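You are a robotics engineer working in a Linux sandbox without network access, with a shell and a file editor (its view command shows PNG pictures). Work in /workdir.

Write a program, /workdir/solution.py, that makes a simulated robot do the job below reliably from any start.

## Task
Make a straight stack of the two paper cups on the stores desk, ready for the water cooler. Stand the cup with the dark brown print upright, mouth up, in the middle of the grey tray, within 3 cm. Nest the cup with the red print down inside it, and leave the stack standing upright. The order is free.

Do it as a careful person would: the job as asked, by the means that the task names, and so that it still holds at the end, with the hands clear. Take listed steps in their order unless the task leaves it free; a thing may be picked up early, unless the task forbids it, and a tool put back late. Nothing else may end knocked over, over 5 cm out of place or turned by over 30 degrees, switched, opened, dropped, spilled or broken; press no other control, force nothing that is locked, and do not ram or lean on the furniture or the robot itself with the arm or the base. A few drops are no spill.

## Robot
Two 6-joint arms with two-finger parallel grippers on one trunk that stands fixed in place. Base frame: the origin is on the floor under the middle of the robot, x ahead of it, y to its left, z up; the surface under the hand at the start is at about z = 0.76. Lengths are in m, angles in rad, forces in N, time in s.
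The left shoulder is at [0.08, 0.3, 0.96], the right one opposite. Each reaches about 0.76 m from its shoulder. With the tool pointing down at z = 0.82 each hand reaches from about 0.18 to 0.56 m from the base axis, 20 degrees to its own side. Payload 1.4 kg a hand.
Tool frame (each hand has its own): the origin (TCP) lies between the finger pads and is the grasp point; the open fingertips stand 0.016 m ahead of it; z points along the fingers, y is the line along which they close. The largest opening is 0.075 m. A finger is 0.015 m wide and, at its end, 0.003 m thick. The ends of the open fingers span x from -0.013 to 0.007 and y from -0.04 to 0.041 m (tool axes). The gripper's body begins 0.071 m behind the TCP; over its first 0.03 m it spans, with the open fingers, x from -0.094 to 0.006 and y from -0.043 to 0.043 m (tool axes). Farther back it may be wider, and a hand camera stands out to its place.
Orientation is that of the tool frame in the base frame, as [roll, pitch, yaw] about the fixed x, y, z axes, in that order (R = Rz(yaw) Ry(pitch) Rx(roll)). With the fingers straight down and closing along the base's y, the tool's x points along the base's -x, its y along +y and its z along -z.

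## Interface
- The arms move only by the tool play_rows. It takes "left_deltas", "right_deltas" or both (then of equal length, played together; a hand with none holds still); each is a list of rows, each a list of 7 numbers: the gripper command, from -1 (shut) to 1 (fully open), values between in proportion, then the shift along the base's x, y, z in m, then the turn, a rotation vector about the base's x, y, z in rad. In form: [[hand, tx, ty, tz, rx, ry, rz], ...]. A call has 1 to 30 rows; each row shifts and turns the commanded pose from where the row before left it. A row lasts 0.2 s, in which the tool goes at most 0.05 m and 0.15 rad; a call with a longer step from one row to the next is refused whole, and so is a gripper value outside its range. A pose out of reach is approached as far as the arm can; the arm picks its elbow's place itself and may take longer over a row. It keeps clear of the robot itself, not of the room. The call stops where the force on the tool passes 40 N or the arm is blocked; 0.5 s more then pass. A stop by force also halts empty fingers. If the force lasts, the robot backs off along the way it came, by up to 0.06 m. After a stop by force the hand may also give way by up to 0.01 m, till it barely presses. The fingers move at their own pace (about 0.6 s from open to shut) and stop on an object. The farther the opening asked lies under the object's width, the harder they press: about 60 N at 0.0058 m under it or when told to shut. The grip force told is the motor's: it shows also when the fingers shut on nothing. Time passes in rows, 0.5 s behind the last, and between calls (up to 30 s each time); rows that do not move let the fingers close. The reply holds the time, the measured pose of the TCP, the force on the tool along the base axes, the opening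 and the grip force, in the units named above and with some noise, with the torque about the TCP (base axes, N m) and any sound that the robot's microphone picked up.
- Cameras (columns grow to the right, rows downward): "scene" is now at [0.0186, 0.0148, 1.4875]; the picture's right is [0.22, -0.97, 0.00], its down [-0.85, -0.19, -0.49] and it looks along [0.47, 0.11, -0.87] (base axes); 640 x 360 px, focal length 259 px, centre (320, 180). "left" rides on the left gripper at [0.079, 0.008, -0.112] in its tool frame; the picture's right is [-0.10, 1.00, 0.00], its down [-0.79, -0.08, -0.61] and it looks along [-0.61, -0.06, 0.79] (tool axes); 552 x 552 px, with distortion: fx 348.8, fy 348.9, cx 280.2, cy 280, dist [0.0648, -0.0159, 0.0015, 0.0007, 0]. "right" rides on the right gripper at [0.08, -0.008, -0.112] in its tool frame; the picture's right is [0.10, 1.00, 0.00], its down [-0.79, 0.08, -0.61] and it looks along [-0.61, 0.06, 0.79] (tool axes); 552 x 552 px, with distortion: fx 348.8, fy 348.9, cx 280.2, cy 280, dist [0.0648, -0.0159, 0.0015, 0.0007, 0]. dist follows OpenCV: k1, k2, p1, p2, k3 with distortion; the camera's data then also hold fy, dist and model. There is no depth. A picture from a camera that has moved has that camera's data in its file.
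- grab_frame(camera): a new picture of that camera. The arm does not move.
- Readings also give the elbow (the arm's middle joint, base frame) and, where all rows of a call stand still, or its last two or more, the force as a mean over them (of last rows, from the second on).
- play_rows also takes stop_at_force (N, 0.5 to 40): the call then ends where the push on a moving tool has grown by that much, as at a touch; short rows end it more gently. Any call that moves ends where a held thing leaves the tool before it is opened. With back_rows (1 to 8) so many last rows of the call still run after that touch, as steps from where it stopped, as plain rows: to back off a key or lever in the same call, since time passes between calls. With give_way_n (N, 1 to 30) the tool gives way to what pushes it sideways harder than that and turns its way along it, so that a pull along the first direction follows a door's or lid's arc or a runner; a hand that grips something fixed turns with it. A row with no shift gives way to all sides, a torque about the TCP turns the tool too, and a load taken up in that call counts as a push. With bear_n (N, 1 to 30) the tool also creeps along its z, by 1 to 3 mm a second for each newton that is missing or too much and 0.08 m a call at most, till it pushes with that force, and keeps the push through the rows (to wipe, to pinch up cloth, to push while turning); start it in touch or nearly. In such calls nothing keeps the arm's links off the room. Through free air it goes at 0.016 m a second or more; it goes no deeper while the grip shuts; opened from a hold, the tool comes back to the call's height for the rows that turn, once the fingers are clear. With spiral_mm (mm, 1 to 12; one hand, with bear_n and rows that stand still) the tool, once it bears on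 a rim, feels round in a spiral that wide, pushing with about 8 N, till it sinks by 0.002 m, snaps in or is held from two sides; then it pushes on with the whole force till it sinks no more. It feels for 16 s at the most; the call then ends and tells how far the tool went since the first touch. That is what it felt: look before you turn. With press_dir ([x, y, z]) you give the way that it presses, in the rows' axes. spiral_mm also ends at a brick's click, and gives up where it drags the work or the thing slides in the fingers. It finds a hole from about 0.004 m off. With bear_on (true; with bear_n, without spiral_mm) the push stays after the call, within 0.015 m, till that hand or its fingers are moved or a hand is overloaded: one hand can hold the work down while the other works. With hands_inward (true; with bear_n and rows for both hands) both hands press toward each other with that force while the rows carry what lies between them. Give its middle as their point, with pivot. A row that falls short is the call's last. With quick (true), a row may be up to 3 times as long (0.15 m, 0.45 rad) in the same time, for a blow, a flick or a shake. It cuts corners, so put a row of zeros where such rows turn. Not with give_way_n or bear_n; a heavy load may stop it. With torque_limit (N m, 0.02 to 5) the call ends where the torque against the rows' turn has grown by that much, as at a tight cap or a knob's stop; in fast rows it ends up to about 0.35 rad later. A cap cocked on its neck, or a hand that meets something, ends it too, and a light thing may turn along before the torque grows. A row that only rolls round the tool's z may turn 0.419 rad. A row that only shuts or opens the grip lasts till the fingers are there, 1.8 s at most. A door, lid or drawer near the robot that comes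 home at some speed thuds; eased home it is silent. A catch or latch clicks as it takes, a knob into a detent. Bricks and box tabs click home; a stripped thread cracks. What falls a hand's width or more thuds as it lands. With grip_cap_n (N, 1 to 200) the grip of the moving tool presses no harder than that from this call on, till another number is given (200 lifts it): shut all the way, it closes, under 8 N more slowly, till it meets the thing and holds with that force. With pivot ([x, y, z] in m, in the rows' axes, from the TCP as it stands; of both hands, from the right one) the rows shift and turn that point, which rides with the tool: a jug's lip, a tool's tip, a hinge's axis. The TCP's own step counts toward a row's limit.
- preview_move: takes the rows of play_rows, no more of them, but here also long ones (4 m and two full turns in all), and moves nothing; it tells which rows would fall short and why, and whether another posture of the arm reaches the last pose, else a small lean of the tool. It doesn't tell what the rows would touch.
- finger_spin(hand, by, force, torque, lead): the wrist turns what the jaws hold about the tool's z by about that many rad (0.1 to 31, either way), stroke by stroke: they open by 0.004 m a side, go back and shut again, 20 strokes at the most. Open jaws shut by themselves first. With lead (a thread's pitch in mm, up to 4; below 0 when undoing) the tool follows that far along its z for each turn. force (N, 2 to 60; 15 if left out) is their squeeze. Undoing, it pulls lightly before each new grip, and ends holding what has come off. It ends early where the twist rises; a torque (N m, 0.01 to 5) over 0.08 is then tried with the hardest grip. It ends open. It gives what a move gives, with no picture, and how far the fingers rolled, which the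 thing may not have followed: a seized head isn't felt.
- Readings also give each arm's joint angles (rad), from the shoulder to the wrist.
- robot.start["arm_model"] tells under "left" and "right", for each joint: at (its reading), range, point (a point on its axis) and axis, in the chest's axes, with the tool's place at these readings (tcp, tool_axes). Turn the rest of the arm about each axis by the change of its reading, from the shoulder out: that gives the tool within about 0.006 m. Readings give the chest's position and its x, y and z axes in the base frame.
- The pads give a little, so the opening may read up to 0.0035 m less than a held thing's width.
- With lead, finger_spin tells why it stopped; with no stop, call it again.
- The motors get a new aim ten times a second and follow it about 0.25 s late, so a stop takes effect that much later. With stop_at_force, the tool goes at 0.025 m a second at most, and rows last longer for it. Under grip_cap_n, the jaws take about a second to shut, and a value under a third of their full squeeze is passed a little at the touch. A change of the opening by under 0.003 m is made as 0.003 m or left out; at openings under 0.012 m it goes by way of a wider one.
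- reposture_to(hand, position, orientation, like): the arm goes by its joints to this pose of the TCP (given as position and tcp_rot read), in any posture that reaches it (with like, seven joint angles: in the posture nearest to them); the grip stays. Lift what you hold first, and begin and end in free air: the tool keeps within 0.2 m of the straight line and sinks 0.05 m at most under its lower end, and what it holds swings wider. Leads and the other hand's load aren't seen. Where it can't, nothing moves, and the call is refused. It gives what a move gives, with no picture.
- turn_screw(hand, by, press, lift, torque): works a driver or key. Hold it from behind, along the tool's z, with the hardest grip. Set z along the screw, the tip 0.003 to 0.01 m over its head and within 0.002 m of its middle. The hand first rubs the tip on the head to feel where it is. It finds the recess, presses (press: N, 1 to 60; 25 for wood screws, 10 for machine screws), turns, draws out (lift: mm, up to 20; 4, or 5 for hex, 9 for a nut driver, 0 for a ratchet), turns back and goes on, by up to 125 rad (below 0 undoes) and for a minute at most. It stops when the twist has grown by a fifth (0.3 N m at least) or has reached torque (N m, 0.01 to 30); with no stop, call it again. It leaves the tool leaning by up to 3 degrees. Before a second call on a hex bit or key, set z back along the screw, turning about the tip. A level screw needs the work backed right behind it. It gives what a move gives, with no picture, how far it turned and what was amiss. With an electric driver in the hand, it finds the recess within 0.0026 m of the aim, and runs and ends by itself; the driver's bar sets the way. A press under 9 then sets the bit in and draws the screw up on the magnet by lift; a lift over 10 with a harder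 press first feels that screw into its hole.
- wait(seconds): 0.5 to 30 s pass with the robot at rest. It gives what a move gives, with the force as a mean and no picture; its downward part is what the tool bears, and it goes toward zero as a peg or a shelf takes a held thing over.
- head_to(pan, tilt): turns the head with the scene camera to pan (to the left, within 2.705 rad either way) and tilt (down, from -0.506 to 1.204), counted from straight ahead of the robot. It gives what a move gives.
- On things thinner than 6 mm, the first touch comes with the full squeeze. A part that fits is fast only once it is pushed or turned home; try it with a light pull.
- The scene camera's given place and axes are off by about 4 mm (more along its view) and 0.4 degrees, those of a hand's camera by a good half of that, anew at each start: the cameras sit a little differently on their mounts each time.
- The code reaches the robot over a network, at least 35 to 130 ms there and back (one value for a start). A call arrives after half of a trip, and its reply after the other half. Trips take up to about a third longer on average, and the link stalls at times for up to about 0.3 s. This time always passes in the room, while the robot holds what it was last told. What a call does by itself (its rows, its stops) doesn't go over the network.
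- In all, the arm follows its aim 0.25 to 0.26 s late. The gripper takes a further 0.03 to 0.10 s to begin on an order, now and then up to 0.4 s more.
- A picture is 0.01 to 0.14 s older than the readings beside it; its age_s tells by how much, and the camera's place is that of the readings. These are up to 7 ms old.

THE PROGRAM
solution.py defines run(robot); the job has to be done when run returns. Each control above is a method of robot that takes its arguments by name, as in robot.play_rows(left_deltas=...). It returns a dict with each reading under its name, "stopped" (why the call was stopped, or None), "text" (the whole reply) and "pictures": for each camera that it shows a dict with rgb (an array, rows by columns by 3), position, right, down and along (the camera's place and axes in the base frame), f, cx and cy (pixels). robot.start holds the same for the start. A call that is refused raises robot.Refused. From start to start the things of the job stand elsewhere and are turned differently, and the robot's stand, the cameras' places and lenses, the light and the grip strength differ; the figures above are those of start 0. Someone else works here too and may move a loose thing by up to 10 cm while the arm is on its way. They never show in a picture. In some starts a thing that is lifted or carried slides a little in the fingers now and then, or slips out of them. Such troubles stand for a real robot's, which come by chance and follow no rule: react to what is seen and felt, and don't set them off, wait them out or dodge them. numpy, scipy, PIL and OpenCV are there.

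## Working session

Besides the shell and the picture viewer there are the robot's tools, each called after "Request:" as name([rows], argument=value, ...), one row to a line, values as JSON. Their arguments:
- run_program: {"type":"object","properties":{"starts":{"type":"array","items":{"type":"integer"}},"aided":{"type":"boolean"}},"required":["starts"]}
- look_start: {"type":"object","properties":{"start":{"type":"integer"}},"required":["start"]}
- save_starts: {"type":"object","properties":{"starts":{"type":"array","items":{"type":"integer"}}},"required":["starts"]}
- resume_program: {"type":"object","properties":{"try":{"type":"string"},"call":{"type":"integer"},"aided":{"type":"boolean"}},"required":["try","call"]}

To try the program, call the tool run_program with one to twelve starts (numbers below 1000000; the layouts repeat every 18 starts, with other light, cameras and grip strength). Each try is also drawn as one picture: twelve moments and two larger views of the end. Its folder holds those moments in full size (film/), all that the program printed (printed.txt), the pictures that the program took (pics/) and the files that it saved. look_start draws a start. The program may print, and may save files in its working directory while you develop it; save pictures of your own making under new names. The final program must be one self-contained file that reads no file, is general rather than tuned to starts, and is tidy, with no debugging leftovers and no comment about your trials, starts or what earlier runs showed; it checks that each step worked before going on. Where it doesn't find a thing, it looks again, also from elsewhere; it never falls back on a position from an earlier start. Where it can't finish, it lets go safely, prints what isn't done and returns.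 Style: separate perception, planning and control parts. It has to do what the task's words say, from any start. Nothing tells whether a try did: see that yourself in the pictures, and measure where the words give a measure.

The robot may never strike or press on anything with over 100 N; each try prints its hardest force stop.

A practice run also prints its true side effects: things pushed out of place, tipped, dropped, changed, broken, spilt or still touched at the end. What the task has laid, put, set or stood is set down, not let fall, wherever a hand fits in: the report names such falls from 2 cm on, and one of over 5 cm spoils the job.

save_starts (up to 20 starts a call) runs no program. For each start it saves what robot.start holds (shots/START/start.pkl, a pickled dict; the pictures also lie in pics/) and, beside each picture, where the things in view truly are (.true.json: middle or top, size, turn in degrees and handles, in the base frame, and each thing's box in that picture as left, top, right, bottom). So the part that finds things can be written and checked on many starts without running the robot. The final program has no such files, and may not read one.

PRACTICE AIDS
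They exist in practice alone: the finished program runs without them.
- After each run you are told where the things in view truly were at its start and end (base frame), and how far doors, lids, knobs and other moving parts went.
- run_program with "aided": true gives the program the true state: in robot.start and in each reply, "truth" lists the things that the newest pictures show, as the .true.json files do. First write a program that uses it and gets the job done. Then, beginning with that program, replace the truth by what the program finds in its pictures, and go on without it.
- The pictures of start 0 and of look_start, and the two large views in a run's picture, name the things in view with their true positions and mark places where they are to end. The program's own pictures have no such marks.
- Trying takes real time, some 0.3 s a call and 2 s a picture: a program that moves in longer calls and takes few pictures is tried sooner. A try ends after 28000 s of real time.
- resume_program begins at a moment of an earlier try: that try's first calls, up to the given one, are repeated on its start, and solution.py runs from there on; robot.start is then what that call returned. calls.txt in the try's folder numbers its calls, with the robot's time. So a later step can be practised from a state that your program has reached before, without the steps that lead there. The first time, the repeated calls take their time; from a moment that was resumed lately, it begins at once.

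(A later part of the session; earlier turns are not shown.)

```bash
cd /workdir/dev; ls -la; cat p0_common.py; cat p1_perception.py
```

```text
total 112
drwxr-xr-x 2 agent agent  4096 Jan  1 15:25 .
drwxr-xr-x 7 agent agent  4096 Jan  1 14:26 ..
-rw-r--r-- 1 agent agent   360 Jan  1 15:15 build.py
-rw-r--r-- 1 agent agent  1700 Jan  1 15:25 dbg_tail.py
-rw-r--r-- 1 agent agent  1035 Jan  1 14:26 exp1.py
-rw-r--r-- 1 agent agent  1666 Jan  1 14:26 exp_common.py
-rw-r--r-- 1 agent agent  2016 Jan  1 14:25 kin.py
-rw-r--r-- 1 agent agent  1429 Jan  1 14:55 lib.py
-rw-r--r-- 1 agent agent  3428 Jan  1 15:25 p0_common.py
-rw-r--r-- 1 agent agent 22712 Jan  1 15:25 p1_perception.py
-rw-r--r-- 1 agent agent 11530 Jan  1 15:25 p2_planning.py
-rw-r--r-- 1 agent agent  3358 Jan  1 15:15 p3_control.py
-rw-r--r-- 1 agent agent  8108 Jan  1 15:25 p4_job.py
-rw-r--r-- 1 agent agent   591 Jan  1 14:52 sheet.py
-rw-r--r-- 1 agent agent  1300 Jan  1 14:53 stats.py
-rw-r--r-- 1 agent agent   681 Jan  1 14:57 t_hand.py
-rw-r--r-- 1 agent agent  1522 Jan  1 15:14 t_plan.py
-rw-r--r-- 1 agent agent   809 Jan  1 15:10 t_scene.py
-rw-r--r-- 1 agent agent  2297 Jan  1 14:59 t_shape.py
-rw-r--r-- 1 agent agent   773 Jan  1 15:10 t_tray.py
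"""Stand the brown paper cup in the middle of the grey tray and nest the red one in it.

The cups are wider than the jaws open, so they are carried by a pinch on the wall at the rim.
The file has four parts: perception, planning, control, and the job that ties them together.
"""
import copy
from dataclasses import dataclass, replace

import cv2
import numpy as np
from scipy.spatial.transform import Rotation

HANDS = ("left", "right")
UP = np.array([0.0, 0.0, 1.0])
DESK_Z = 0.76

CUP_HEIGHT = 0.112
CUP_FOOT_RADIUS = 0.030
CUP_TOP_RADIUS = 0.043
CUP_RIM_RADIUS = 0.0447
CUP_TAPER = (CUP_TOP_RADIUS - CUP_FOOT_RADIUS) / CUP_HEIGHT
CUP_SLEEVE = (0.0215, 0.0885)
CUP_SLEEVE_GAUGE = 0.0007
CUP_BAND = (0.046, 0.0645)
NESTED_RISE = 0.028

TRAY_HALF = np.array([0.101, 0.076])
TRAY_CORNER = 0.027
TRAY_FLANGE = 0.010
TRAY_HEIGHT = 0.050
TRAY_FLOOR = 0.004


def unit(v):
    v = np.asarray(v, float)
    return v / np.maximum(np.linalg.norm(v, axis=-1, keepdims=True), 1e-12)


def turn(vector):
    return Rotation.from_rotvec(vector).as_matrix()


def turn_vector(matrix):
    return Rotation.from_matrix(matrix).as_rotvec()


def angle_between(a, b):
    return float(np.arccos(np.clip(np.dot(unit(a), unit(b)), -1.0, 1.0)))


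def turn_onto(a, b):
    """The smallest rotation that takes direction a to direction b."""
    axis = np.cross(a, b)
    if np.linalg.norm(axis) < 1e-9:
        axis = across(a)[0]
    return turn(unit(axis) * angle_between(a, b))


def across(axis):
    """Two unit vectors at right angles to the axis and to each other."""
    first = unit(np.cross([0.0, 1.0, 0.0] if abs(axis[1]) < 0.9 else [0.0, 0.0, 1.0], axis))
    return first, np.cross(axis, first)


def pose(rotation, position):
    matrix = np.eye(4)
    matrix[:3, :3], matrix[:3, 3] = rotation, position
    return matrix


def shifted(matrix, shift):
    return pose(matrix[:3, :3], matrix[:3, 3] + shift)


def transform(matrix, points):
    return points @ matrix[:3, :3].T + matrix[:3, 3]


def wall_radius(height):
    return CUP_FOOT_RADIUS + CUP_TAPER * height


@dataclass
class Cup:
    """A cup by the middle of its foot and its axis from foot to mouth."""
    foot: np.ndarray
    axis: np.ndarray
    colour: str = ""
    quality: float = 0.0

    @property
    def middle(self):
        return self.foot + self.axis * CUP_HEIGHT / 2

    @property
    def mouth(self):
        return self.foot + self.axis * CUP_HEIGHT

    @property
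    def tilt(self):
        return angle_between(self.axis, UP)

    @property
    def standing(self):
        return self.tilt < 0.12

    def moved(self, matrix):
        return replace(self, foot=transform(matrix, self.foot), axis=matrix[:3, :3] @ self.axis)


@dataclass
class Tray:
    centre: np.ndarray
    yaw: float
    quality: float = 0.0

    @property
    def floor(self):
        return np.array([*self.centre, DESK_Z + TRAY_FLOOR])

    def support(self, point):
        """Height of what a cup stands on at a point: the tray's floor or the desk."""
        return DESK_Z + TRAY_FLOOR * (self.edge_distance(point) < 0)

    def edge_distance(self, points):
        """Level distance of points from the tray's outline, negative inside it."""
        local = (points[..., :2] - self.centre) @ turn(self.yaw * UP)[:2, :2]
        q = np.abs(local) - (TRAY_HALF - TRAY_CORNER)
        return np.linalg.norm(np.maximum(q, 0), axis=-1) + np.minimum(q.max(-1), 0) - TRAY_CORNER


# ---------------------------------------------------------------------------------------------
# Perception
# ---------------------------------------------------------------------------------------------

NOTHING, PAPER, SLEEVE, BAND, MOUTH = range(5)


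def ramp(value, low, high):
    return np.clip((value - low) / (high - low), 0.0, 1.0)


class View:
    """One picture with its camera model and its colour classes, each from 0 to 1."""

    def __init__(self, picture):
        self.origin = np.array(picture["position"], float)
        self.axes = np.array([picture[key] for key in ("right", "down", "along")], float)
        self.focal = np.array([picture["f"], picture.get("fy", picture["f"])], float)
        self.centre = np.array([picture["cx"], picture["cy"]], float) - 0.5
        self.dist = np.array(picture.get("dist", np.zeros(5)), float)
        self.rgb = np.asarray(picture["rgb"], np.float32)[..., :3] + 4.0
        self.size = np.array(self.rgb.shape[1::-1])
        self._classify()

    def _classify(self):
        smooth = cv2.GaussianBlur(self.rgb, (0, 0), 0.6)
        red, blue = np.log(smooth[..., 0] / smooth[..., 1]), np.log(smooth[..., 2] / smooth[..., 1])
        light = smooth.mean(2)
        desk = (red < -0.3) & (blue < -0.08)
        neutral = (abs(red) < 0.18) & (abs(blue) < 0.2) & (light > 30) & (light < 245)
        if neutral.sum() > 500:
            red, blue = red - np.median(red[neutral]), blue - np.median(blue[neutral])
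        self.redness = red + blue
        self.light = light / np.median(light[desk] if desk.sum() > 2000 else light)
        self.green = ramp(-red, 0.15, 0.35)
        self.warm = ramp(red - 0.5 * blue, 0.14, 0.34) * ramp(red, -0.05, 0.10)
        plain = (1 - self.warm) * (1 - self.green) * ramp(blue, 0.35, 0.2) * ramp(blue, -0.35, -0.2)
        self.dark = plain * ramp(self.light, 0.95, 0.65)
        self.pale = plain - self.dark
        self.blind = 0.7 * self.dark

    def without(self, cup, parts=(PAPER, SLEEVE, BAND, MOUTH)):
        """A copy in which these parts of a cup count as something that is in the way."""
        pixels = self.pixels_round([cup], 0.004, self.size.prod())
        mask = np.zeros(self.rgb.shape[:2], np.float32)
        if len(pixels):
            met = cast(self.origin, self.rays(pixels), cup.foot[None], cup.axis[None])[0]
            mask[pixels[:, 1], pixels[:, 0]] = np.isin(met, parts)
        view = copy.copy(self)
        view.warm, view.pale = self.warm * (1 - mask), self.pale * (1 - mask)
        view.dark, view.blind = np.maximum(self.dark, mask), np.maximum(self.blind, mask)
        return view

    def project(self, points):
        local = (points - self.origin) @ self.axes.T
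        x, y = np.moveaxis(np.clip(local[..., :2] / np.maximum(local[..., 2:], 1e-3), -2.0, 2.0), -1, 0)
        k1, k2, p1, p2, k3 = self.dist
        r2 = x * x + y * y
        gain = 1 + r2 * (k1 + r2 * (k2 + r2 * k3))
        bent = np.stack([x * gain + 2 * p1 * x * y + p2 * (r2 + 2 * x * x),
                         y * gain + 2 * p2 * x * y + p1 * (r2 + 2 * y * y)], -1)
        return bent * self.focal + self.centre

    def rays(self, pixels):
        bent = ((pixels - self.centre) / self.focal).reshape(-1, 1, 2)
        flat = cv2.undistortPoints(bent, np.eye(3), self.dist).reshape(-1, 2)
        return unit(np.column_stack([flat, np.ones(len(flat))]) @ self.axes)

    def on_level(self, pixels, z):
        rays = self.rays(pixels)
        return self.origin + rays * ((z - self.origin[2]) / np.minimum(rays[:, 2], -1e-3))[:, None]

    def shows(self, pixels):
        return np.all((pixels >= 1) & (pixels <= self.size - 2), axis=-1)

    @staticmethod
    def sample(image, pixels):
        """Interpolated values at a two-dimensional array of pixel positions."""
        return cv2.remap(image, pixels.astype(np.float32), None, cv2.INTER_LINEAR)

    def pixels_round(self, cups, margin, count):
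        """An even grid of about count pixels that covers the cups and a margin (m) round them."""
        corners = []
        for cup in cups:
            ring = circle(cup.axis, np.linspace(0, 2 * np.pi, 12, endpoint=False))
            corners += [cup.foot - margin * cup.axis + ring * (CUP_FOOT_RADIUS + margin),
                        cup.mouth + margin * cup.axis + ring * (CUP_RIM_RADIUS + margin)]
        outline = np.clip(self.project(np.vstack(corners)), -self.size, 2 * self.size)
        mask = np.zeros(self.rgb.shape[:2], np.uint8)
        cv2.fillConvexPoly(mask, cv2.convexHull(outline.round().astype(np.int32)), 1)
        step = max(1, int(round(np.sqrt(mask.sum() / count))))
        return np.argwhere(mask[::step, ::step])[:, ::-1] * step


def circle(axis, angles):
    first, second = across(axis)
    return np.cos(angles)[:, None] * first + np.sin(angles)[:, None] * second


def cast(origin, rays, feet, axes):
    """For each cup pose (rows) and each ray (columns), the part of the cup that the ray meets."""
    rays, axes, eye = (np.asarray(a, np.float32) for a in (rays, axes, origin - feet))
    eye_height = np.sum(eye * axes, 1, keepdims=True)
    eye_square = np.sum(eye * eye, 1, keepdims=True)
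    climb, approach = axes @ rays.T, eye @ rays.T
    climb[np.abs(climb) < 1e-5] = 1e-5
    eye_radius = wall_radius(eye_height)
    a = np.maximum(1 - climb * climb * (1 + CUP_TAPER ** 2), 1e-5)
    b = approach - climb * (eye_height + CUP_TAPER * eye_radius)
    root = b * b - a * (eye_square - eye_height ** 2 - eye_radius ** 2)
    height = eye_height - climb * (b + np.sqrt(np.maximum(root, 0))) / a
    parts = ((height > 0) & (height < CUP_HEIGHT)).astype(np.uint8)
    parts += (height > CUP_SLEEVE[0]) & (height < CUP_SLEEVE[1])
    parts += (height > CUP_BAND[0]) & (height < CUP_BAND[1])
    parts *= root > 0
    above = eye_height > CUP_HEIGHT
    end = np.where(above, CUP_HEIGHT, 0.0).astype(np.float32)
    end_radius = np.where(above, CUP_RIM_RADIUS, CUP_FOOT_RADIUS * (eye_height < 0)).astype(np.float32)
    way = (end - eye_height) / climb
    on_end = (way > 0) & (eye_square + way * (2 * approach + way) - end ** 2 < end_radius ** 2)
    return np.where(on_end, np.where(above, MOUTH, PAPER).astype(np.uint8), parts)


def part_evidence(view, pixels):
    """How much each pixel's colour speaks for each part of a cup. Dark may be the robot: no say."""
    column, row = pixels.T
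    warm, pale, dark = (image[row, column] for image in (view.warm, view.pale, view.dark))
    other = 1 - warm - pale - dark
    paper = 0.5 * pale - 0.5 * warm - other
    return np.array([0 * warm, paper, 1.5 * warm - 0.7 * pale - other - 0.1 * dark,
                     1.5 * warm - 0.2 * pale - other - 0.1 * dark, paper - 0.1 * dark], np.float32)


def match(view, pixels, feet, axes):
    """Colour agreement of each cup pose, per pixel of the area looked at."""
    evidence, rays = part_evidence(view, pixels), view.rays(pixels)
    columns = np.arange(len(pixels))
    scores = [evidence[cast(view.origin, rays, feet[i:i + 200], axes[i:i + 200]), columns].mean(1)
              for i in range(0, len(feet), 200)]
    return np.concatenate(scores)


def vary(cup, changes):
    """Feet and axes of the cup shifted (three numbers) and leant about its middle (two more)."""
    first, second = across(cup.axis)
    axes = unit(cup.axis + changes[:, 3:4] * first + changes[:, 4:5] * second)
    return cup.middle + changes[:, :3] - axes * CUP_HEIGHT / 2, axes


def search_cup(view, guess, spread):
    """Cross-entropy search for the change of pose, within the spread, that best fits the colours."""
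    generator = np.random.default_rng(0)
    mean, covariance = np.zeros(5), np.eye(5)
    for _ in range(7):
        draws = generator.multivariate_normal(mean, covariance, 300)
        (foot,), (axis,) = vary(guess, mean[None] * spread)
        margin = 0.004 + 1.5 * np.max(np.sqrt(np.diag(covariance)) * spread * [1, 1, 1, 0.06, 0.06])
        pixels = view.pixels_round([Cup(foot, axis)], margin, 1500)
        if len(pixels) < 50:
            return None
        scores = match(view, pixels, *vary(guess, draws * spread)) - 0.002 * np.sum(draws ** 2, 1)
        best = draws[np.argsort(scores)[-30:]]
        mean, covariance = best.mean(0), 0.8 * np.cov(best.T) + 0.2 * covariance
    return mean * spread


def cup_contours(origin, cup):
    """Visible contour points in the cup's frame, with the next point along each contour, a point
    on its inner side, and whether that side is warm (the sleeve) or pale (bare paper)."""
    first, second = across(cup.axis)
    eye = (origin - cup.foot) @ np.column_stack([first, second, cup.axis])
    facing = np.arctan2(eye[1], eye[0])
    half = np.arccos(np.clip(wall_radius(eye[2]) / max(np.hypot(*eye[:2]), 1e-6), -1, 1))
    rows = []

    def point(angle, height, radius):
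        return radius * np.cos(facing + angle), radius * np.sin(facing + angle), height

    def arc(angles, height, radius, inner_height, inner_radius, warm):
        rows.extend((*point(a, height, radius), *point(a + 0.01, height, radius),
                     *point(a, inner_height, inner_radius), warm) for a in angles)

    near = np.linspace(-0.85, 0.85, 18) * half
    if half > 0.3:
        for height, inward in zip(CUP_SLEEVE, (0.003, -0.003)):
            radius = wall_radius(height) + CUP_SLEEVE_GAUGE
            arc(near, height, radius, height + inward, radius, 1)
        for side in (-half, half):
            for height in np.linspace(0.004, CUP_HEIGHT - 0.008, 16):
                warm = CUP_SLEEVE[0] < height < CUP_SLEEVE[1]
                radius = wall_radius(height) + CUP_SLEEVE_GAUGE * warm
                rows.append((*point(side, height, radius),
                             *point(side, height + 0.001, radius + 0.001 * CUP_TAPER),
                             *point(0.5 * side, height, radius), warm))
    far = np.linspace(half, 2 * np.pi - half, 36)
    rim_height = CUP_HEIGHT - 0.001
    if eye[2] > CUP_HEIGHT:
        arc(far, rim_height, CUP_RIM_RADIUS, rim_height, CUP_RIM_RADIUS - 0.003, 0)
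    else:
        arc(near, rim_height, CUP_RIM_RADIUS, rim_height - 0.003, CUP_RIM_RADIUS, 0)
    if eye[2] < 0:
        arc(far[::2], 0.0, CUP_FOOT_RADIUS, 0.0, CUP_FOOT_RADIUS - 0.003, 0)
    elif half > 0.3:
        arc(near[::2], 0.0, CUP_FOOT_RADIUS, 0.003, CUP_FOOT_RADIUS, 0)
    rows = np.array(rows)
    return rows[:, :3], rows[:, 3:6], rows[:, 6:9], rows[:, 9] > 0


def find_edges(view, pixels, normals, warm, reach):
    """Offset along each outward normal to the likeliest colour edge, and how sure that edge is."""
    steps = np.arange(-reach - 2.0, reach + 2.01, 0.5)
    lines = pixels[:, None] + steps[None, :, None] * normals[:, None]
    colour, is_warm, is_pale, is_dark = (view.sample(image, lines) for image in
                                         (view.rgb, view.warm, view.pale, view.dark))
    slope = np.linalg.norm(colour[:, 5:-3] - colour[:, 3:-5], axis=2)
    inside = np.where(warm[:, None], is_warm, is_pale)
    brighter = ramp(colour[:, 2:-6].sum(2) / (colour[:, 6:-2].sum(2) + 1), 1.05, 1.25)
    leaves = np.maximum(1 - inside[:, 8:], brighter * ~warm[:, None]) * (1 - 0.8 * is_dark[:, 8:])
    fitting = inside[:, :-8] * leaves
    peak = np.zeros(slope.shape, bool)
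    peak[:, 1:-1] = (slope[:, 1:-1] >= slope[:, :-2]) & (slope[:, 1:-1] > slope[:, 2:])
    strength = peak * fitting * np.tanh(slope / 20) * np.exp(-0.5 * (steps[4:-4] / reach) ** 2)
    rows, best = np.arange(len(pixels)), np.clip(strength.argmax(1), 1, slope.shape[1] - 2)
    before, at, after = (slope[rows, best + k] for k in (-1, 0, 1))
    fine = np.clip(0.25 * (after - before) / np.maximum(2 * at - before - after, 1e-3), -0.25, 0.25)
    return steps[4:-4][best] + fine, strength[rows, best] * view.shows(lines).all(1)


def fit_edges(view, guess, change, spread):
    """Refines a change of pose by robust least squares on the cup's contours."""
    first = across(guess.axis)[0]

    def place(values, local):
        (foot,), (axis,) = vary(guess, values[None])
        side = unit(first - axis * np.dot(first, axis))
        return view.project(foot + local @ np.array([side, np.cross(axis, side), axis]))

    per_mm = view.focal[0] * 0.001 / np.linalg.norm(guess.middle - view.origin)
    for reach in np.maximum(np.array([5.0, 4.0, 3.0, 2.0, 1.5]) * per_mm, [2.5, 2.0, 2.0, 1.5, 1.5]):
        (foot,), (axis,) = vary(guess, change[None])
        side = unit(first - axis * np.dot(first, axis))
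        frame = pose(np.column_stack([side, np.cross(axis, side), axis]), foot)
        points, ahead, inner, warm = cup_contours(transform(np.linalg.inv(frame), view.origin), Cup(0 * UP, UP))
        pixels = place(change, points)
        normals = unit(place(change, ahead) - pixels)[:, ::-1] * [1, -1]
        normals *= np.where(np.sum(normals * (place(change, inner) - pixels), 1) > 0, -1, 1)[:, None]
        offsets, weights = find_edges(view, pixels, normals, warm, round(2 * reach) / 2)
        slopes = np.column_stack([np.sum((place(change + 1e-4 * row, points) - pixels) * normals, 1) / 1e-4
                                  for row in np.eye(5)])
        step = np.zeros(5)
        for _ in range(4):
            misses = offsets - slopes @ step
            trust = 0.3 * weights / (1 + (misses / (0.4 * reach)) ** 2) / max(0.5, 0.5 * per_mm) ** 2
            step = np.linalg.solve((slopes.T * trust) @ slopes + np.diag(spread ** -2.0),
                                   (slopes.T * trust) @ offsets - change / spread ** 2)
        change = change + step
    return change


def judge_cup(view, cup):
    """Fills in how well the picture bears out this cup (0 to 1) and the colour of its print."""
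    pixels = view.pixels_round([cup], 0.002, 4000)
    if len(pixels) < 50:
        return replace(cup, quality=0.0)
    parts = cast(view.origin, view.rays(pixels), cup.foot[None], cup.axis[None])[0]
    column, row = pixels.T
    warm, pale, blind, redness = (image[row, column] for image in (view.warm, view.pale, view.blind, view.redness))

    def share(values, chosen):
        return values[chosen].sum() / max(chosen.sum() - blind[chosen].sum(), 8)

    printed = (parts == SLEEVE) | (parts == BAND)
    quality = min(share(warm, printed), share(pale, (parts == PAPER) | (parts == MOUTH)))
    tones = redness[printed & (warm > 0.5)]
    has_tan = len(tones) >= 12 and np.percentile(tones, 20) < 0.1
    colour = "" if not has_tan else "red" if np.percentile(tones, 90) > 0.08 else "brown"
    return replace(cup, colour=colour, quality=float(quality))


def fit_cup(view, guess, level, height, lean):
    """The cup near a guess that may be off by about level and height (m) and lean (rad)."""
    spread = np.array([level, level, height, lean, lean])
    change = search_cup(view, guess, spread)
    if change is None:
        return replace(guess, quality=0.0)
    (foot,), (axis,) = vary(guess, fit_edges(view, guess, change, spread)[None])
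    return judge_cup(view, Cup(foot, axis))


def tray_outline(inset):
    """Points round the tray's top, inset (m) from its outer edge, in the tray's frame."""
    straight, points = TRAY_HALF - TRAY_CORNER, []
    radius = TRAY_CORNER - inset
    for quarter, signs in enumerate(([1, 1], [-1, 1], [-1, -1], [1, -1])):
        angles = (quarter + np.array([0.2, 0.5, 0.8])) * np.pi / 2
        points += list(straight * signs + radius * np.column_stack([np.cos(angles), np.sin(angles)]))
    for sign in (-1, 1):
        points += [(x, sign * (TRAY_HALF[1] - inset)) for x in np.linspace(-1, 1, 13) * straight[0]]
        points += [(sign * (TRAY_HALF[0] - inset), y) for y in np.linspace(-1, 1, 9) * straight[1]]
    return np.array(points)


def tray_scores(view, places):
    """For rows of x, y, yaw: how much a light grey flange shows there, desk outside, grey inside."""
    cos, sin = np.cos(places[:, 2:]), np.sin(places[:, 2:])

    def ring(inset):
        x, y = tray_outline(inset).T
        points = np.stack([places[:, :1] + cos * x - sin * y, places[:, 1:2] + sin * x + cos * y,
                           np.full((len(places), len(x)), DESK_Z + TRAY_HEIGHT)], -1)
        return view.project(points)

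    outer, flange, inner = ring(-0.006), ring(TRAY_FLANGE / 2), ring(TRAY_FLANGE + 0.006)
    light = [view.sample(view.light, pixels) for pixels in (outer, flange, inner)]
    ridge = np.tanh((light[1] - light[0]) / 0.4) + np.tanh((light[1] - light[2]) / 0.3)
    grey = view.sample(view.pale, flange) * (1 - view.sample(view.green, inner)) * ramp(light[2], 1.9, 1.5)
    return np.mean(grey * (ridge + view.sample(view.green, outer)), 1) / 3


def fit_tray(view, guess):
    generator = np.random.default_rng(0)
    place, spread = np.array([*guess.centre, guess.yaw]), np.array([0.006, 0.006, 0.08])
    for _ in range(6):
        draws = place + spread * generator.standard_normal((150, 3))
        place, spread = draws[np.argsort(tray_scores(view, draws))[-12:]].mean(0), 0.6 * spread
    return Tray(place[:2], place[2], float(tray_scores(view, place[None])[0]))


def find_tray(view):
    """The tray, from a grid search over the grey parts of the desk and a finer search there."""
    x, y = np.meshgrid(np.arange(0.1, 0.95, 0.01), np.arange(-0.75, 0.75, 0.01))
    pixels = view.project(np.stack([x, y, np.full(x.shape, DESK_Z + TRAY_HEIGHT)], -1))
    grey = cv2.blur(view.sample(view.pale + view.dark, pixels), (9, 9))
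    desk = cv2.blur(view.sample(view.green, pixels), (29, 29))
    spots = np.column_stack([x.ravel(), y.ravel()])[((grey > 0.6) & (desk > 0.2)).ravel()]
    if not len(spots):
        return None
    scores = np.array([tray_scores(view, np.column_stack([spots, np.full(len(spots), yaw)]))
                       for yaw in np.arange(24) * np.pi / 24])
    found = []
    for _ in range(3):
        yaw, spot = np.unravel_index(scores.argmax(), scores.shape)
        scores[:, np.linalg.norm(spots - spots[spot], axis=1) < 0.04] = -1
        found.append(fit_tray(view, Tray(spots[spot], yaw * np.pi / 24)))
    return max(found, key=lambda tray: tray.quality)


def sleeve_spots(view):
    """Places over the desk at which a patch of the sleeves' warm colours shows."""
    count, _, stats, centres = cv2.connectedComponentsWithStats((view.warm > 0.5).astype(np.uint8))
    if count < 2:
        return []
    spots = view.on_level(centres[1:], DESK_Z + 0.05)
    distances = np.linalg.norm(spots - view.origin, axis=1)
    areas = stats[1:, cv2.CC_STAT_AREA] * (distances / view.focal[0]) ** 2
    good = (areas > 2e-4) & (areas < 0.02) & (np.hypot(spots[:, 0], spots[:, 1]) < 1.0)
    return list(spots[good][np.argsort(-areas[good])][:6])


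def resting_axes():
    """Axes that a cup at rest may have: mouth up, mouth down, and on its side or leaning."""
    axes = [UP, -UP]
    for slope in (-0.5, CUP_TAPER, 0.6, 1.0):
        count = 20 if slope < 0.9 else 10
        axes += list(np.cos(slope) * circle(UP, np.arange(count) * 2 * np.pi / count) + np.sin(slope) * UP)
    return np.array(axes)


def resting_height(axes):
    """Height of a cup's middle over its lowest point."""
    rise = axes[..., 2]
    flat = np.sqrt(np.maximum(1 - rise ** 2, 0))
    return np.maximum(rise * CUP_HEIGHT / 2 + flat * CUP_FOOT_RADIUS, -rise * CUP_HEIGHT / 2 + flat * CUP_RIM_RADIUS)


def cup_at(view, spot):
    """The resting cup that explains the warm patch at a spot."""
    axes = resting_axes()
    shifts = np.array([(x, y, 0) for x in np.arange(-4, 5) * 0.011 for y in np.arange(-4, 5) * 0.011])
    heights = DESK_Z + resting_height(axes)
    middles = view.origin + (spot - view.origin) * ((heights - view.origin[2]) / (spot[2] - view.origin[2]))[:, None]
    feet = (middles - axes * CUP_HEIGHT / 2)[:, None] + shifts
    pixels = view.pixels_round([Cup(spot - UP * CUP_HEIGHT / 2, UP)], 0.04, 1200)
    scores = match(view, pixels, feet.reshape(-1, 3), np.repeat(axes, len(shifts), 0)).reshape(feet.shape[:2])
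    standing = fit_cup(view, Cup(feet[0, scores[0].argmax()], UP), 0.01, 0.002, 0.01)
    kind, place = np.unravel_index(scores.argmax(), scores.shape)
    if kind == 0:
        return standing
    fallen = fit_cup(view, Cup(feet[kind, place], axes[kind]), 0.01, 0.005, 0.2)
    marks = match(view, pixels, np.array([standing.foot, fallen.foot]), np.array([standing.axis, fallen.axis]))
    return fallen if fallen.tilt > 0.25 and marks[1] > 1.1 * marks[0] else standing


def find_cups(view):
    """All cups at rest that the picture shows, the clearest first."""
    cups = []
    for spot in sleeve_spots(view):
        cup = cup_at(view, spot)
        if cup.quality > 0.5 and cup.colour:
            cups.append(cup)
    distinct = []
    for cup in sorted(cups, key=lambda cup: -cup.quality):
        if all(np.linalg.norm(cup.middle - other.middle) > 0.03 for other in distinct):
            distinct.append(cup)
    return distinct


def fit_standing(view, guess, tray, slack):
    """A cup near the guess that stands on the desk or in the tray."""
    level = view.on_level(view.project(guess.middle[None]), tray.support(guess.foot) + CUP_HEIGHT / 2)[0]
    cup = fit_cup(view, Cup(level - UP * CUP_HEIGHT / 2, UP), slack, 0.0002, 0.002)
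    return replace(cup, axis=UP)


def fit_stack(view, outer):
    """A standing cup's place, and by how much a second cup stands out of it (0 if there is none)."""
    pixels = view.pixels_round([outer, replace(outer, foot=outer.foot + CUP_HEIGHT * UP)], 0.015, 3000)
    evidence, rays, columns = part_evidence(view, pixels), view.rays(pixels), np.arange(len(pixels))
    rises = np.concatenate([[0.0], np.arange(0.016, 0.1, 0.003)])
    foot, rise = outer.foot, 0.0
    for step in (0.005, 0.0015):
        best = -np.inf
        for trial in [foot + step * np.array([x, y, 0]) for x in range(-3, 4) for y in range(-3, 4)]:
            parts = cast(view.origin, rays, trial + rises[:, None] * UP, np.tile(UP, (len(rises), 1)))
            behind = np.isin(parts[0], (NOTHING, MOUTH)) & (parts != NOTHING)
            scores = evidence[np.where(behind, parts, parts[0]), columns].sum(1)
            if scores.max() > best:
                best, found, rise = scores.max(), trial, rises[scores.argmax()]
        foot = found
    return replace(outer, foot=foot), float(rise)


def free_spots(view, radius):
    """Places on the desk round which the picture shows nothing but bare desk."""
    x, y = np.meshgrid(np.arange(0.1, 0.75, 0.01), np.arange(-0.6, 0.6, 0.01))
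    points = np.stack([x, y, np.full(x.shape, DESK_Z)], -1)
    bare = cv2.blur(view.sample(view.green, view.project(points)), (2, 2)) > 0.6
    room = 0.01 * cv2.distanceTransform(np.pad(bare, 1).astype(np.uint8), cv2.DIST_L2, 5)[1:-1, 1:-1]
    return points[::4, ::4][room[::4, ::4] > radius]
```

```bash
cd /workdir/dev; cat p2_planning.py; cat p3_control.py
```

```text
# ---------------------------------------------------------------------------------------------
# Planning
# ---------------------------------------------------------------------------------------------

PINCH_OPENING = 0.040
PINCH_DEPTH = 0.009
APPROACH = 0.045
TRAVEL_Z = 0.96

# Balls (x, y, z, radius; tool frame) that cover the hand: the two fingertips come first.
HAND_BALLS = np.array([
    [-0.003, 0.021, 0.008, 0.009], [-0.003, -0.021, 0.008, 0.009],
    [-0.015, 0.028, -0.030, 0.016], [-0.015, -0.028, -0.030, 0.016],
    [-0.020, 0.030, -0.080, 0.028], [-0.020, -0.030, -0.080, 0.028],
    [-0.068, 0.025, -0.088, 0.028], [-0.068, -0.025, -0.088, 0.028],
    [-0.044, 0.000, -0.130, 0.042], [-0.044, 0.000, -0.185, 0.048],
    [0.035, 0.000, -0.118, 0.014], [0.083, 0.000, -0.116, 0.024]])
CAMERA_PLACE = np.array([0.079, 0.0, -0.112])
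CAMERA_AXIS = np.array([-0.61, 0.0, 0.79])
PLATE_FRONT, PLATE_HALF_WIDTH, PLATE_Z = 0.15, 0.43, 0.88


def points_of(poses, local):
    return np.einsum("nij,kj->nki", poses[:, :3, :3], local) + poses[:, None, :3, 3]


def poses_from(rotations, positions):
    poses = np.tile(np.eye(4), (len(rotations), 1, 1))
    poses[:, :3, :3], poses[:, :3, 3] = rotations, positions
    return poses


def between(start, end, shares):
    """Poses at these shares of the straight way from one pose to another."""
    shares = np.asarray(shares)[:, None]
    rotations = turn(shares * turn_vector(end[:3, :3] @ start[:3, :3].T)) @ start[:3, :3]
    return poses_from(rotations, start[:3, 3] + shares * (end[:3, 3] - start[:3, 3]))


def segment_distance(points, start, end):
    """Distance of points from a segment, and the share of the segment at which they are nearest."""
    span = end - start
    share = np.clip(np.sum((points - start) * span, -1) / np.maximum(np.sum(span * span, -1), 1e-12), 0, 1)
    return np.linalg.norm(points - start - share[..., None] * span, axis=-1), share


class ArmModel:
    """Closed-form reach of one arm: a swivel, three parallel hinges, a side hinge and a roll."""

    def __init__(self, start, hand):
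        model, chest = start["arm_model"][hand], np.array(start["chest position"])
        points, axes = np.array(model["point"]) + chest, np.array(model["axis"])
        upper, fore = points[3] - points[1], points[4] - points[3]
        wrist = points[5] + axes[5] * np.dot(points[6] - points[5], axes[5])
        self.hand, self.ranges = hand, np.array(model["range"])
        self.base = np.array([*points[0][:2], points[1][2]])
        self.shoulder_offset = np.linalg.norm(points[1] - self.base)
        self.lengths = np.linalg.norm([upper, fore, wrist - points[4]], axis=1)
        self.elbow_zero = model["at"][3] - angle_between(upper, fore)
        self.wrist_in_tool = np.array(model["tool_axes"]) @ (wrist - chest - model["tcp"])

    def comfort(self, poses):
        """How far each pose is from the arm's limits: 1 is ample, 0 at a limit, below 0 beyond."""
        upper, fore, link = self.lengths
        wrist = points_of(poses, self.wrist_in_tool[None])[:, 0] - self.base
        swivel = np.arctan2(wrist[:, 1], wrist[:, 0])
        local = turn(-swivel[:, None] * UP) @ poses[:, :3, :3]
        tool_x, tool_z = local[:, :, 0], local[:, :, 2]
        pitch = np.arctan2(tool_z[:, 0], tool_z[:, 2]) % (2 * np.pi)
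        unrolled = np.column_stack([np.cos(pitch), 0 * pitch, -np.sin(pitch)])
        roll = np.arctan2(np.sum(np.cross(unrolled, tool_x) * tool_z, 1), np.sum(unrolled * tool_x, 1))
        out = np.hypot(wrist[:, 0], wrist[:, 1]) - self.shoulder_offset - link * np.sin(pitch)
        rise = wrist[:, 2] - link * np.cos(pitch)
        span = np.hypot(out, rise)
        bend = np.arccos(np.clip((span ** 2 - upper ** 2 - fore ** 2) / (2 * upper * fore), -1, 1))
        shoulder = np.arctan2(out, rise) - np.arctan2(fore * np.sin(bend), upper + fore * np.cos(bend))
        elbow = bend + self.elbow_zero
        side = np.pi / 2 + np.arcsin(np.clip(tool_z[:, 1], -1, 1))
        joints = np.column_stack([swivel, shoulder, 0 * pitch, elbow, pitch - shoulder - elbow, side, roll])
        room = np.minimum(joints - self.ranges[:, 0], self.ranges[:, 1] - joints)[:, [0, 1, 3, 4, 5, 6]].min(1)
        return np.minimum(np.minimum(room / 0.5, (upper + fore - span) / 0.06), np.minimum((span - 0.12) / 0.08, 1))

    def parking(self, swivel=1.15):
        """A raised pose out at the arm's own side, where it hides little of the desk."""
        heading = turn(np.sign(self.base[1]) * swivel * UP)
        rotation = heading @ turn([0, np.pi - 0.45, 0])
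        return pose(rotation, self.base + heading @ [0.30, 0.0, 0.04])


@dataclass
class Obstacles:
    """What a hand and its load must keep clear of: the desk, the robot's mount, tray and cups."""
    tray: Tray
    cups: list

    def distance(self, points):
        z = points[..., 2]
        wall = np.abs(self.tray.edge_distance(points) + TRAY_FLANGE / 2) - TRAY_FLANGE / 2
        plate = np.maximum(points[..., 0] - PLATE_FRONT, np.abs(points[..., 1]) - PLATE_HALF_WIDTH)
        gaps = [z - self.tray.support(points),
                np.hypot(np.maximum(wall, 0), np.maximum(z - DESK_Z - TRAY_HEIGHT, 0)),
                np.hypot(np.maximum(plate, 0), np.maximum(np.abs(z - PLATE_Z) - 0.02, 0))]
        return np.min(gaps + [cup_distance(cup, points) for cup in self.cups], axis=0)

    def clearance(self, poses):
        return np.min(self.distance(points_of(poses, HAND_BALLS[:, :3])) - HAND_BALLS[:, 3], axis=1)


def cup_distance(cup, points):
    height = (points - cup.foot) @ cup.axis
    outside = np.linalg.norm(points - cup.foot - height[..., None] * cup.axis, axis=-1) - wall_radius(height)
    return np.hypot(np.maximum(outside, 0), np.maximum(np.abs(height - CUP_HEIGHT / 2) - CUP_HEIGHT / 2, 0))


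def strain(model, poses, obstacles):
    """A cost for each pose, infinite where the arm cannot take it or the hand would touch something."""
    comfort, clearance = model.comfort(poses), obstacles.clearance(poses)
    balls = points_of(poses, HAND_BALLS[:, :3])
    own_base = np.min(np.linalg.norm((balls - model.base)[..., :2], axis=-1) - HAND_BALLS[:, 3], axis=1) - 0.08
    cost = 3 * (1 - comfort) ** 2 + 2 * ramp(np.minimum(clearance, own_base), 0.035, 0.0) ** 2
    return np.where((comfort > 0.1) & (clearance > 0.004) & (own_base > 0), cost, np.inf)


def hidden_share(eye, poses, foot):
    """How much of an upright cup with this foot the hand hides from the eye, for each pose."""
    ring = circle(UP, np.arange(6) * np.pi / 3)
    marks = np.vstack([foot + ring * wall_radius(height) + height * UP for height in (0.03, CUP_HEIGHT)])
    gaps, _ = segment_distance(points_of(poses, HAND_BALLS[2:, :3])[:, :, None], eye, marks)
    return np.mean(np.any(gaps < HAND_BALLS[2:, 3, None], axis=1), axis=1)


@dataclass
class Pinch:
    """A pinch on the wall at the rim. The fingers lean along the wall, away from the cup's axis
    direction, by slant; side tells which finger is outside."""
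    slant: float
    side: int

    def in_cup(self):
        """The tool's pose in a cup frame whose x points at the pinched spot."""
        down, outward = unit([-CUP_TAPER, 0, -1]), unit([1, 0, -CUP_TAPER])
        y = self.side * outward
        z = np.cos(self.slant) * down - np.sin(self.slant) * np.cross(y, down)
        return pose(np.column_stack([np.cross(y, z), y, z]), [CUP_TOP_RADIUS, 0, CUP_HEIGHT] + PINCH_DEPTH * z)

    def on(self, cup, outwards):
        """Tool poses that pinch the cup where these directions point from its axis."""
        x = unit(outwards - np.outer(outwards @ cup.axis, cup.axis))
        frames = np.stack([x, np.cross(cup.axis, x), np.broadcast_to(cup.axis, x.shape)], -1)
        return poses_from(frames, cup.foot) @ self.in_cup()

    def held(self):
        """The pinched cup in the tool's frame."""
        return Cup(np.zeros(3), UP).moved(np.linalg.inv(self.in_cup()))


def upright_poses(held, foot, rotation, yaws):
    """Tool poses, turned by yaws from a rotation, that hold a cup upright with its foot at a place."""
    rotations = turn(np.asarray(yaws)[:, None] * UP) @ turn_onto(rotation @ held.axis, UP) @ rotation
    return poses_from(rotations, foot - rotations @ held.foot)


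def raised(poses, shift):
    return poses_from(poses[:, :3, :3], poses[:, :3, 3] + shift)


@dataclass
class Goal:
    """Where a cup's foot is to stand, and the height above it from which the cup is let down."""
    foot: np.ndarray
    entry: float


def placing_costs(model, poses, goal, obstacles, eye):
    """Costs of tool poses that have the cup at its goal, with the way down to them."""
    above = raised(poses, goal.entry * UP)
    hidden = hidden_share(eye, above, goal.foot + goal.entry * UP) + hidden_share(eye, poses, goal.foot)
    return 0.5 * strain(model, poses, obstacles) + strain(model, above, obstacles) + hidden


def passable(model, start, end, obstacles):
    way = between(start, end, np.linspace(0, 1, 12)[1:])
    return bool(np.all(model.comfort(way) > 0.02) and np.all(obstacles.clearance(way) > 0.004))


def viewpoint(model, near, cup, obstacles):
    """A pose close to a given one from which the hand's camera has the cup well in its picture."""
    options = [(tip, back, lift) for tip in np.arange(-0.3, 0.91, 0.15) for back in (0.0, 0.03, 0.06, 0.09)
               for lift in (0.0, 0.03, 0.06)]
    tip, back, lift = np.array(options).T
    rotations = near[:3, :3] @ turn(tip[:, None] * [0, 1, 0])
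    poses = poses_from(rotations, near[:3, 3] + lift[:, None] * UP - back[:, None] * near[:3, 2])
    sight = unit(cup.middle - points_of(poses, CAMERA_PLACE[None])[:, 0])
    off_centre = np.arccos(np.sum(sight * (rotations @ unit(CAMERA_AXIS)), 1))
    end_on = np.abs(sight @ cup.axis)
    costs = (strain(model, poses, replace(obstacles, cups=obstacles.cups + [cup])) * 0.3 + np.abs(tip)
             + 5 * (back + lift) + 6 * np.maximum(off_centre - 0.52, 0) + 6 * np.maximum(end_on - 0.85, 0))
    return poses[costs.argmin()] if np.isfinite(costs.min()) else near


@dataclass
class Plan:
    """Who takes a cup, how and where, and the tool's pose with the cup at its goal."""
    hand: str
    pinch: Pinch
    outward: np.ndarray
    placing: np.ndarray
    cost: float


def plan_transfer(models, cup, goal, obstacles, goal_obstacles, eye):
    """The easiest way for one hand to take the cup and stand it at the goal, or None."""
    angles = np.radians(np.arange(0, 360, 10))
    outwards, plans = circle(cup.axis, angles), []
    for model in models:
        for slant in np.radians(np.arange(0, 71, 5)):
            for side in (1, -1):
                pinch = Pinch(slant, side)
                takes = pinch.on(cup, outwards)
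                taking = (strain(model, takes, obstacles) + strain(model, raised(takes, APPROACH * cup.axis), obstacles)) / 2
                places = pinch.on(Cup(goal.foot, UP), circle(UP, angles))
                placing = placing_costs(model, places, goal, goal_obstacles, eye)
                twist = np.arccos(np.clip((np.einsum("aij,bij->ab", takes[:, :3, :3], places[:, :3, :3]) - 1) / 2, -1, 1))
                costs = taking[:, None] + placing + 0.3 * twist + 3 * (slant - 0.6) ** 2
                take, place = np.unravel_index(costs.argmin(), costs.shape)
                if np.isfinite(costs[take, place]):
                    plans.append(Plan(model.hand, pinch, outwards[take], places[place], float(costs[take, place])))
    return min(plans, key=lambda plan: plan.cost, default=None)


# ---------------------------------------------------------------------------------------------
# Control
# ---------------------------------------------------------------------------------------------

FULL_OPENING = 0.075
PINCH_FORCE = 16.0
BRISK, STEADY, GENTLE = 0.032, 0.020, 0.009


class Setback(Exception):
    """A step did not work out; the job goes on from a new look at the desk."""


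class Rig:
    """The robot's controls, with its newest readings."""

    def __init__(self, robot):
        self.robot, self.reading = robot, dict(robot.start)
        self.openings = {hand: FULL_OPENING for hand in HANDS}

    def tool(self, hand):
        rotation = Rotation.from_euler("xyz", self.reading[hand + "_tcp_rot"]).as_matrix()
        return pose(rotation, self.reading[hand + "_position"])

    def width(self, hand):
        return self.reading[hand + "_gripper_width"]

    def look(self, camera):
        self.reading.update(self.robot.grab_frame(camera=camera))
        return View(self.reading["pictures"][camera])

    def turn_head(self, pan, tilt):
        self.reading.update(self.robot.head_to(pan=float(pan), tilt=float(np.clip(tilt, 0.5, 1.2))))

    def play(self, hand, steps, **options):
        command = 2 * self.openings[hand] / FULL_OPENING - 1
        rows = [[float(value) for value in (command, *step)] for step in steps]
        for first in range(0, len(rows), 30):
            try:
                self.reading.update(self.robot.play_rows(**{hand + "_deltas": rows[first:first + 30]}, **options))
            except self.robot.Refused as refusal:
                raise Setback(f"a move was refused: {refusal}") from refusal
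            if self.reading["stopped"]:
                raise Setback(f"a move was stopped: {self.reading['stopped']}")

    def grip(self, hand, opening):
        self.openings[hand] = opening
        self.play(hand, [np.zeros(6)], grip_cap_n=PINCH_FORCE)

    def go(self, hand, *targets, pace=STEADY):
        """Straight legs through the targets, each eased in and out; pace is the longest step (m)."""
        steps, start = [], self.tool(hand)
        for target in targets:
            leg = np.concatenate([target[:3, 3] - start[:3, 3], turn_vector(target[:3, :3] @ start[:3, :3].T)])
            length = max(np.linalg.norm(leg[:3]) / pace, np.linalg.norm(leg[3:]) / (4 * pace))
            count = int(np.ceil(length)) + (length > 1)
            weights = np.ones(max(count, 1))
            weights[[0, -1]] = 0.5
            steps += list(np.outer(weights / weights.sum(), leg))
            start = target
        self.play(hand, steps)

    def settle(self, hand, target, tolerance=0.002, tries=2):
        """Makes up for what the soft joints fell short of."""
        for _ in range(tries):
            now = self.tool(hand)
            twist = np.linalg.norm(turn_vector(target[:3, :3] @ now[:3, :3].T))
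            if max(np.linalg.norm(target[:3, 3] - now[:3, 3]), 0.1 * twist) < tolerance:
                return
            self.go(hand, target, pace=GENTLE)

    def travel(self, hand, target):
        """Takes an empty hand up, across above everything on the desk, and down to the target."""
        start = self.tool(hand)
        up, over = (shifted(end, max(TRAVEL_Z - end[2, 3], 0) * UP) for end in (start, target))
        self.go(hand, up, over, target, pace=BRISK)
```

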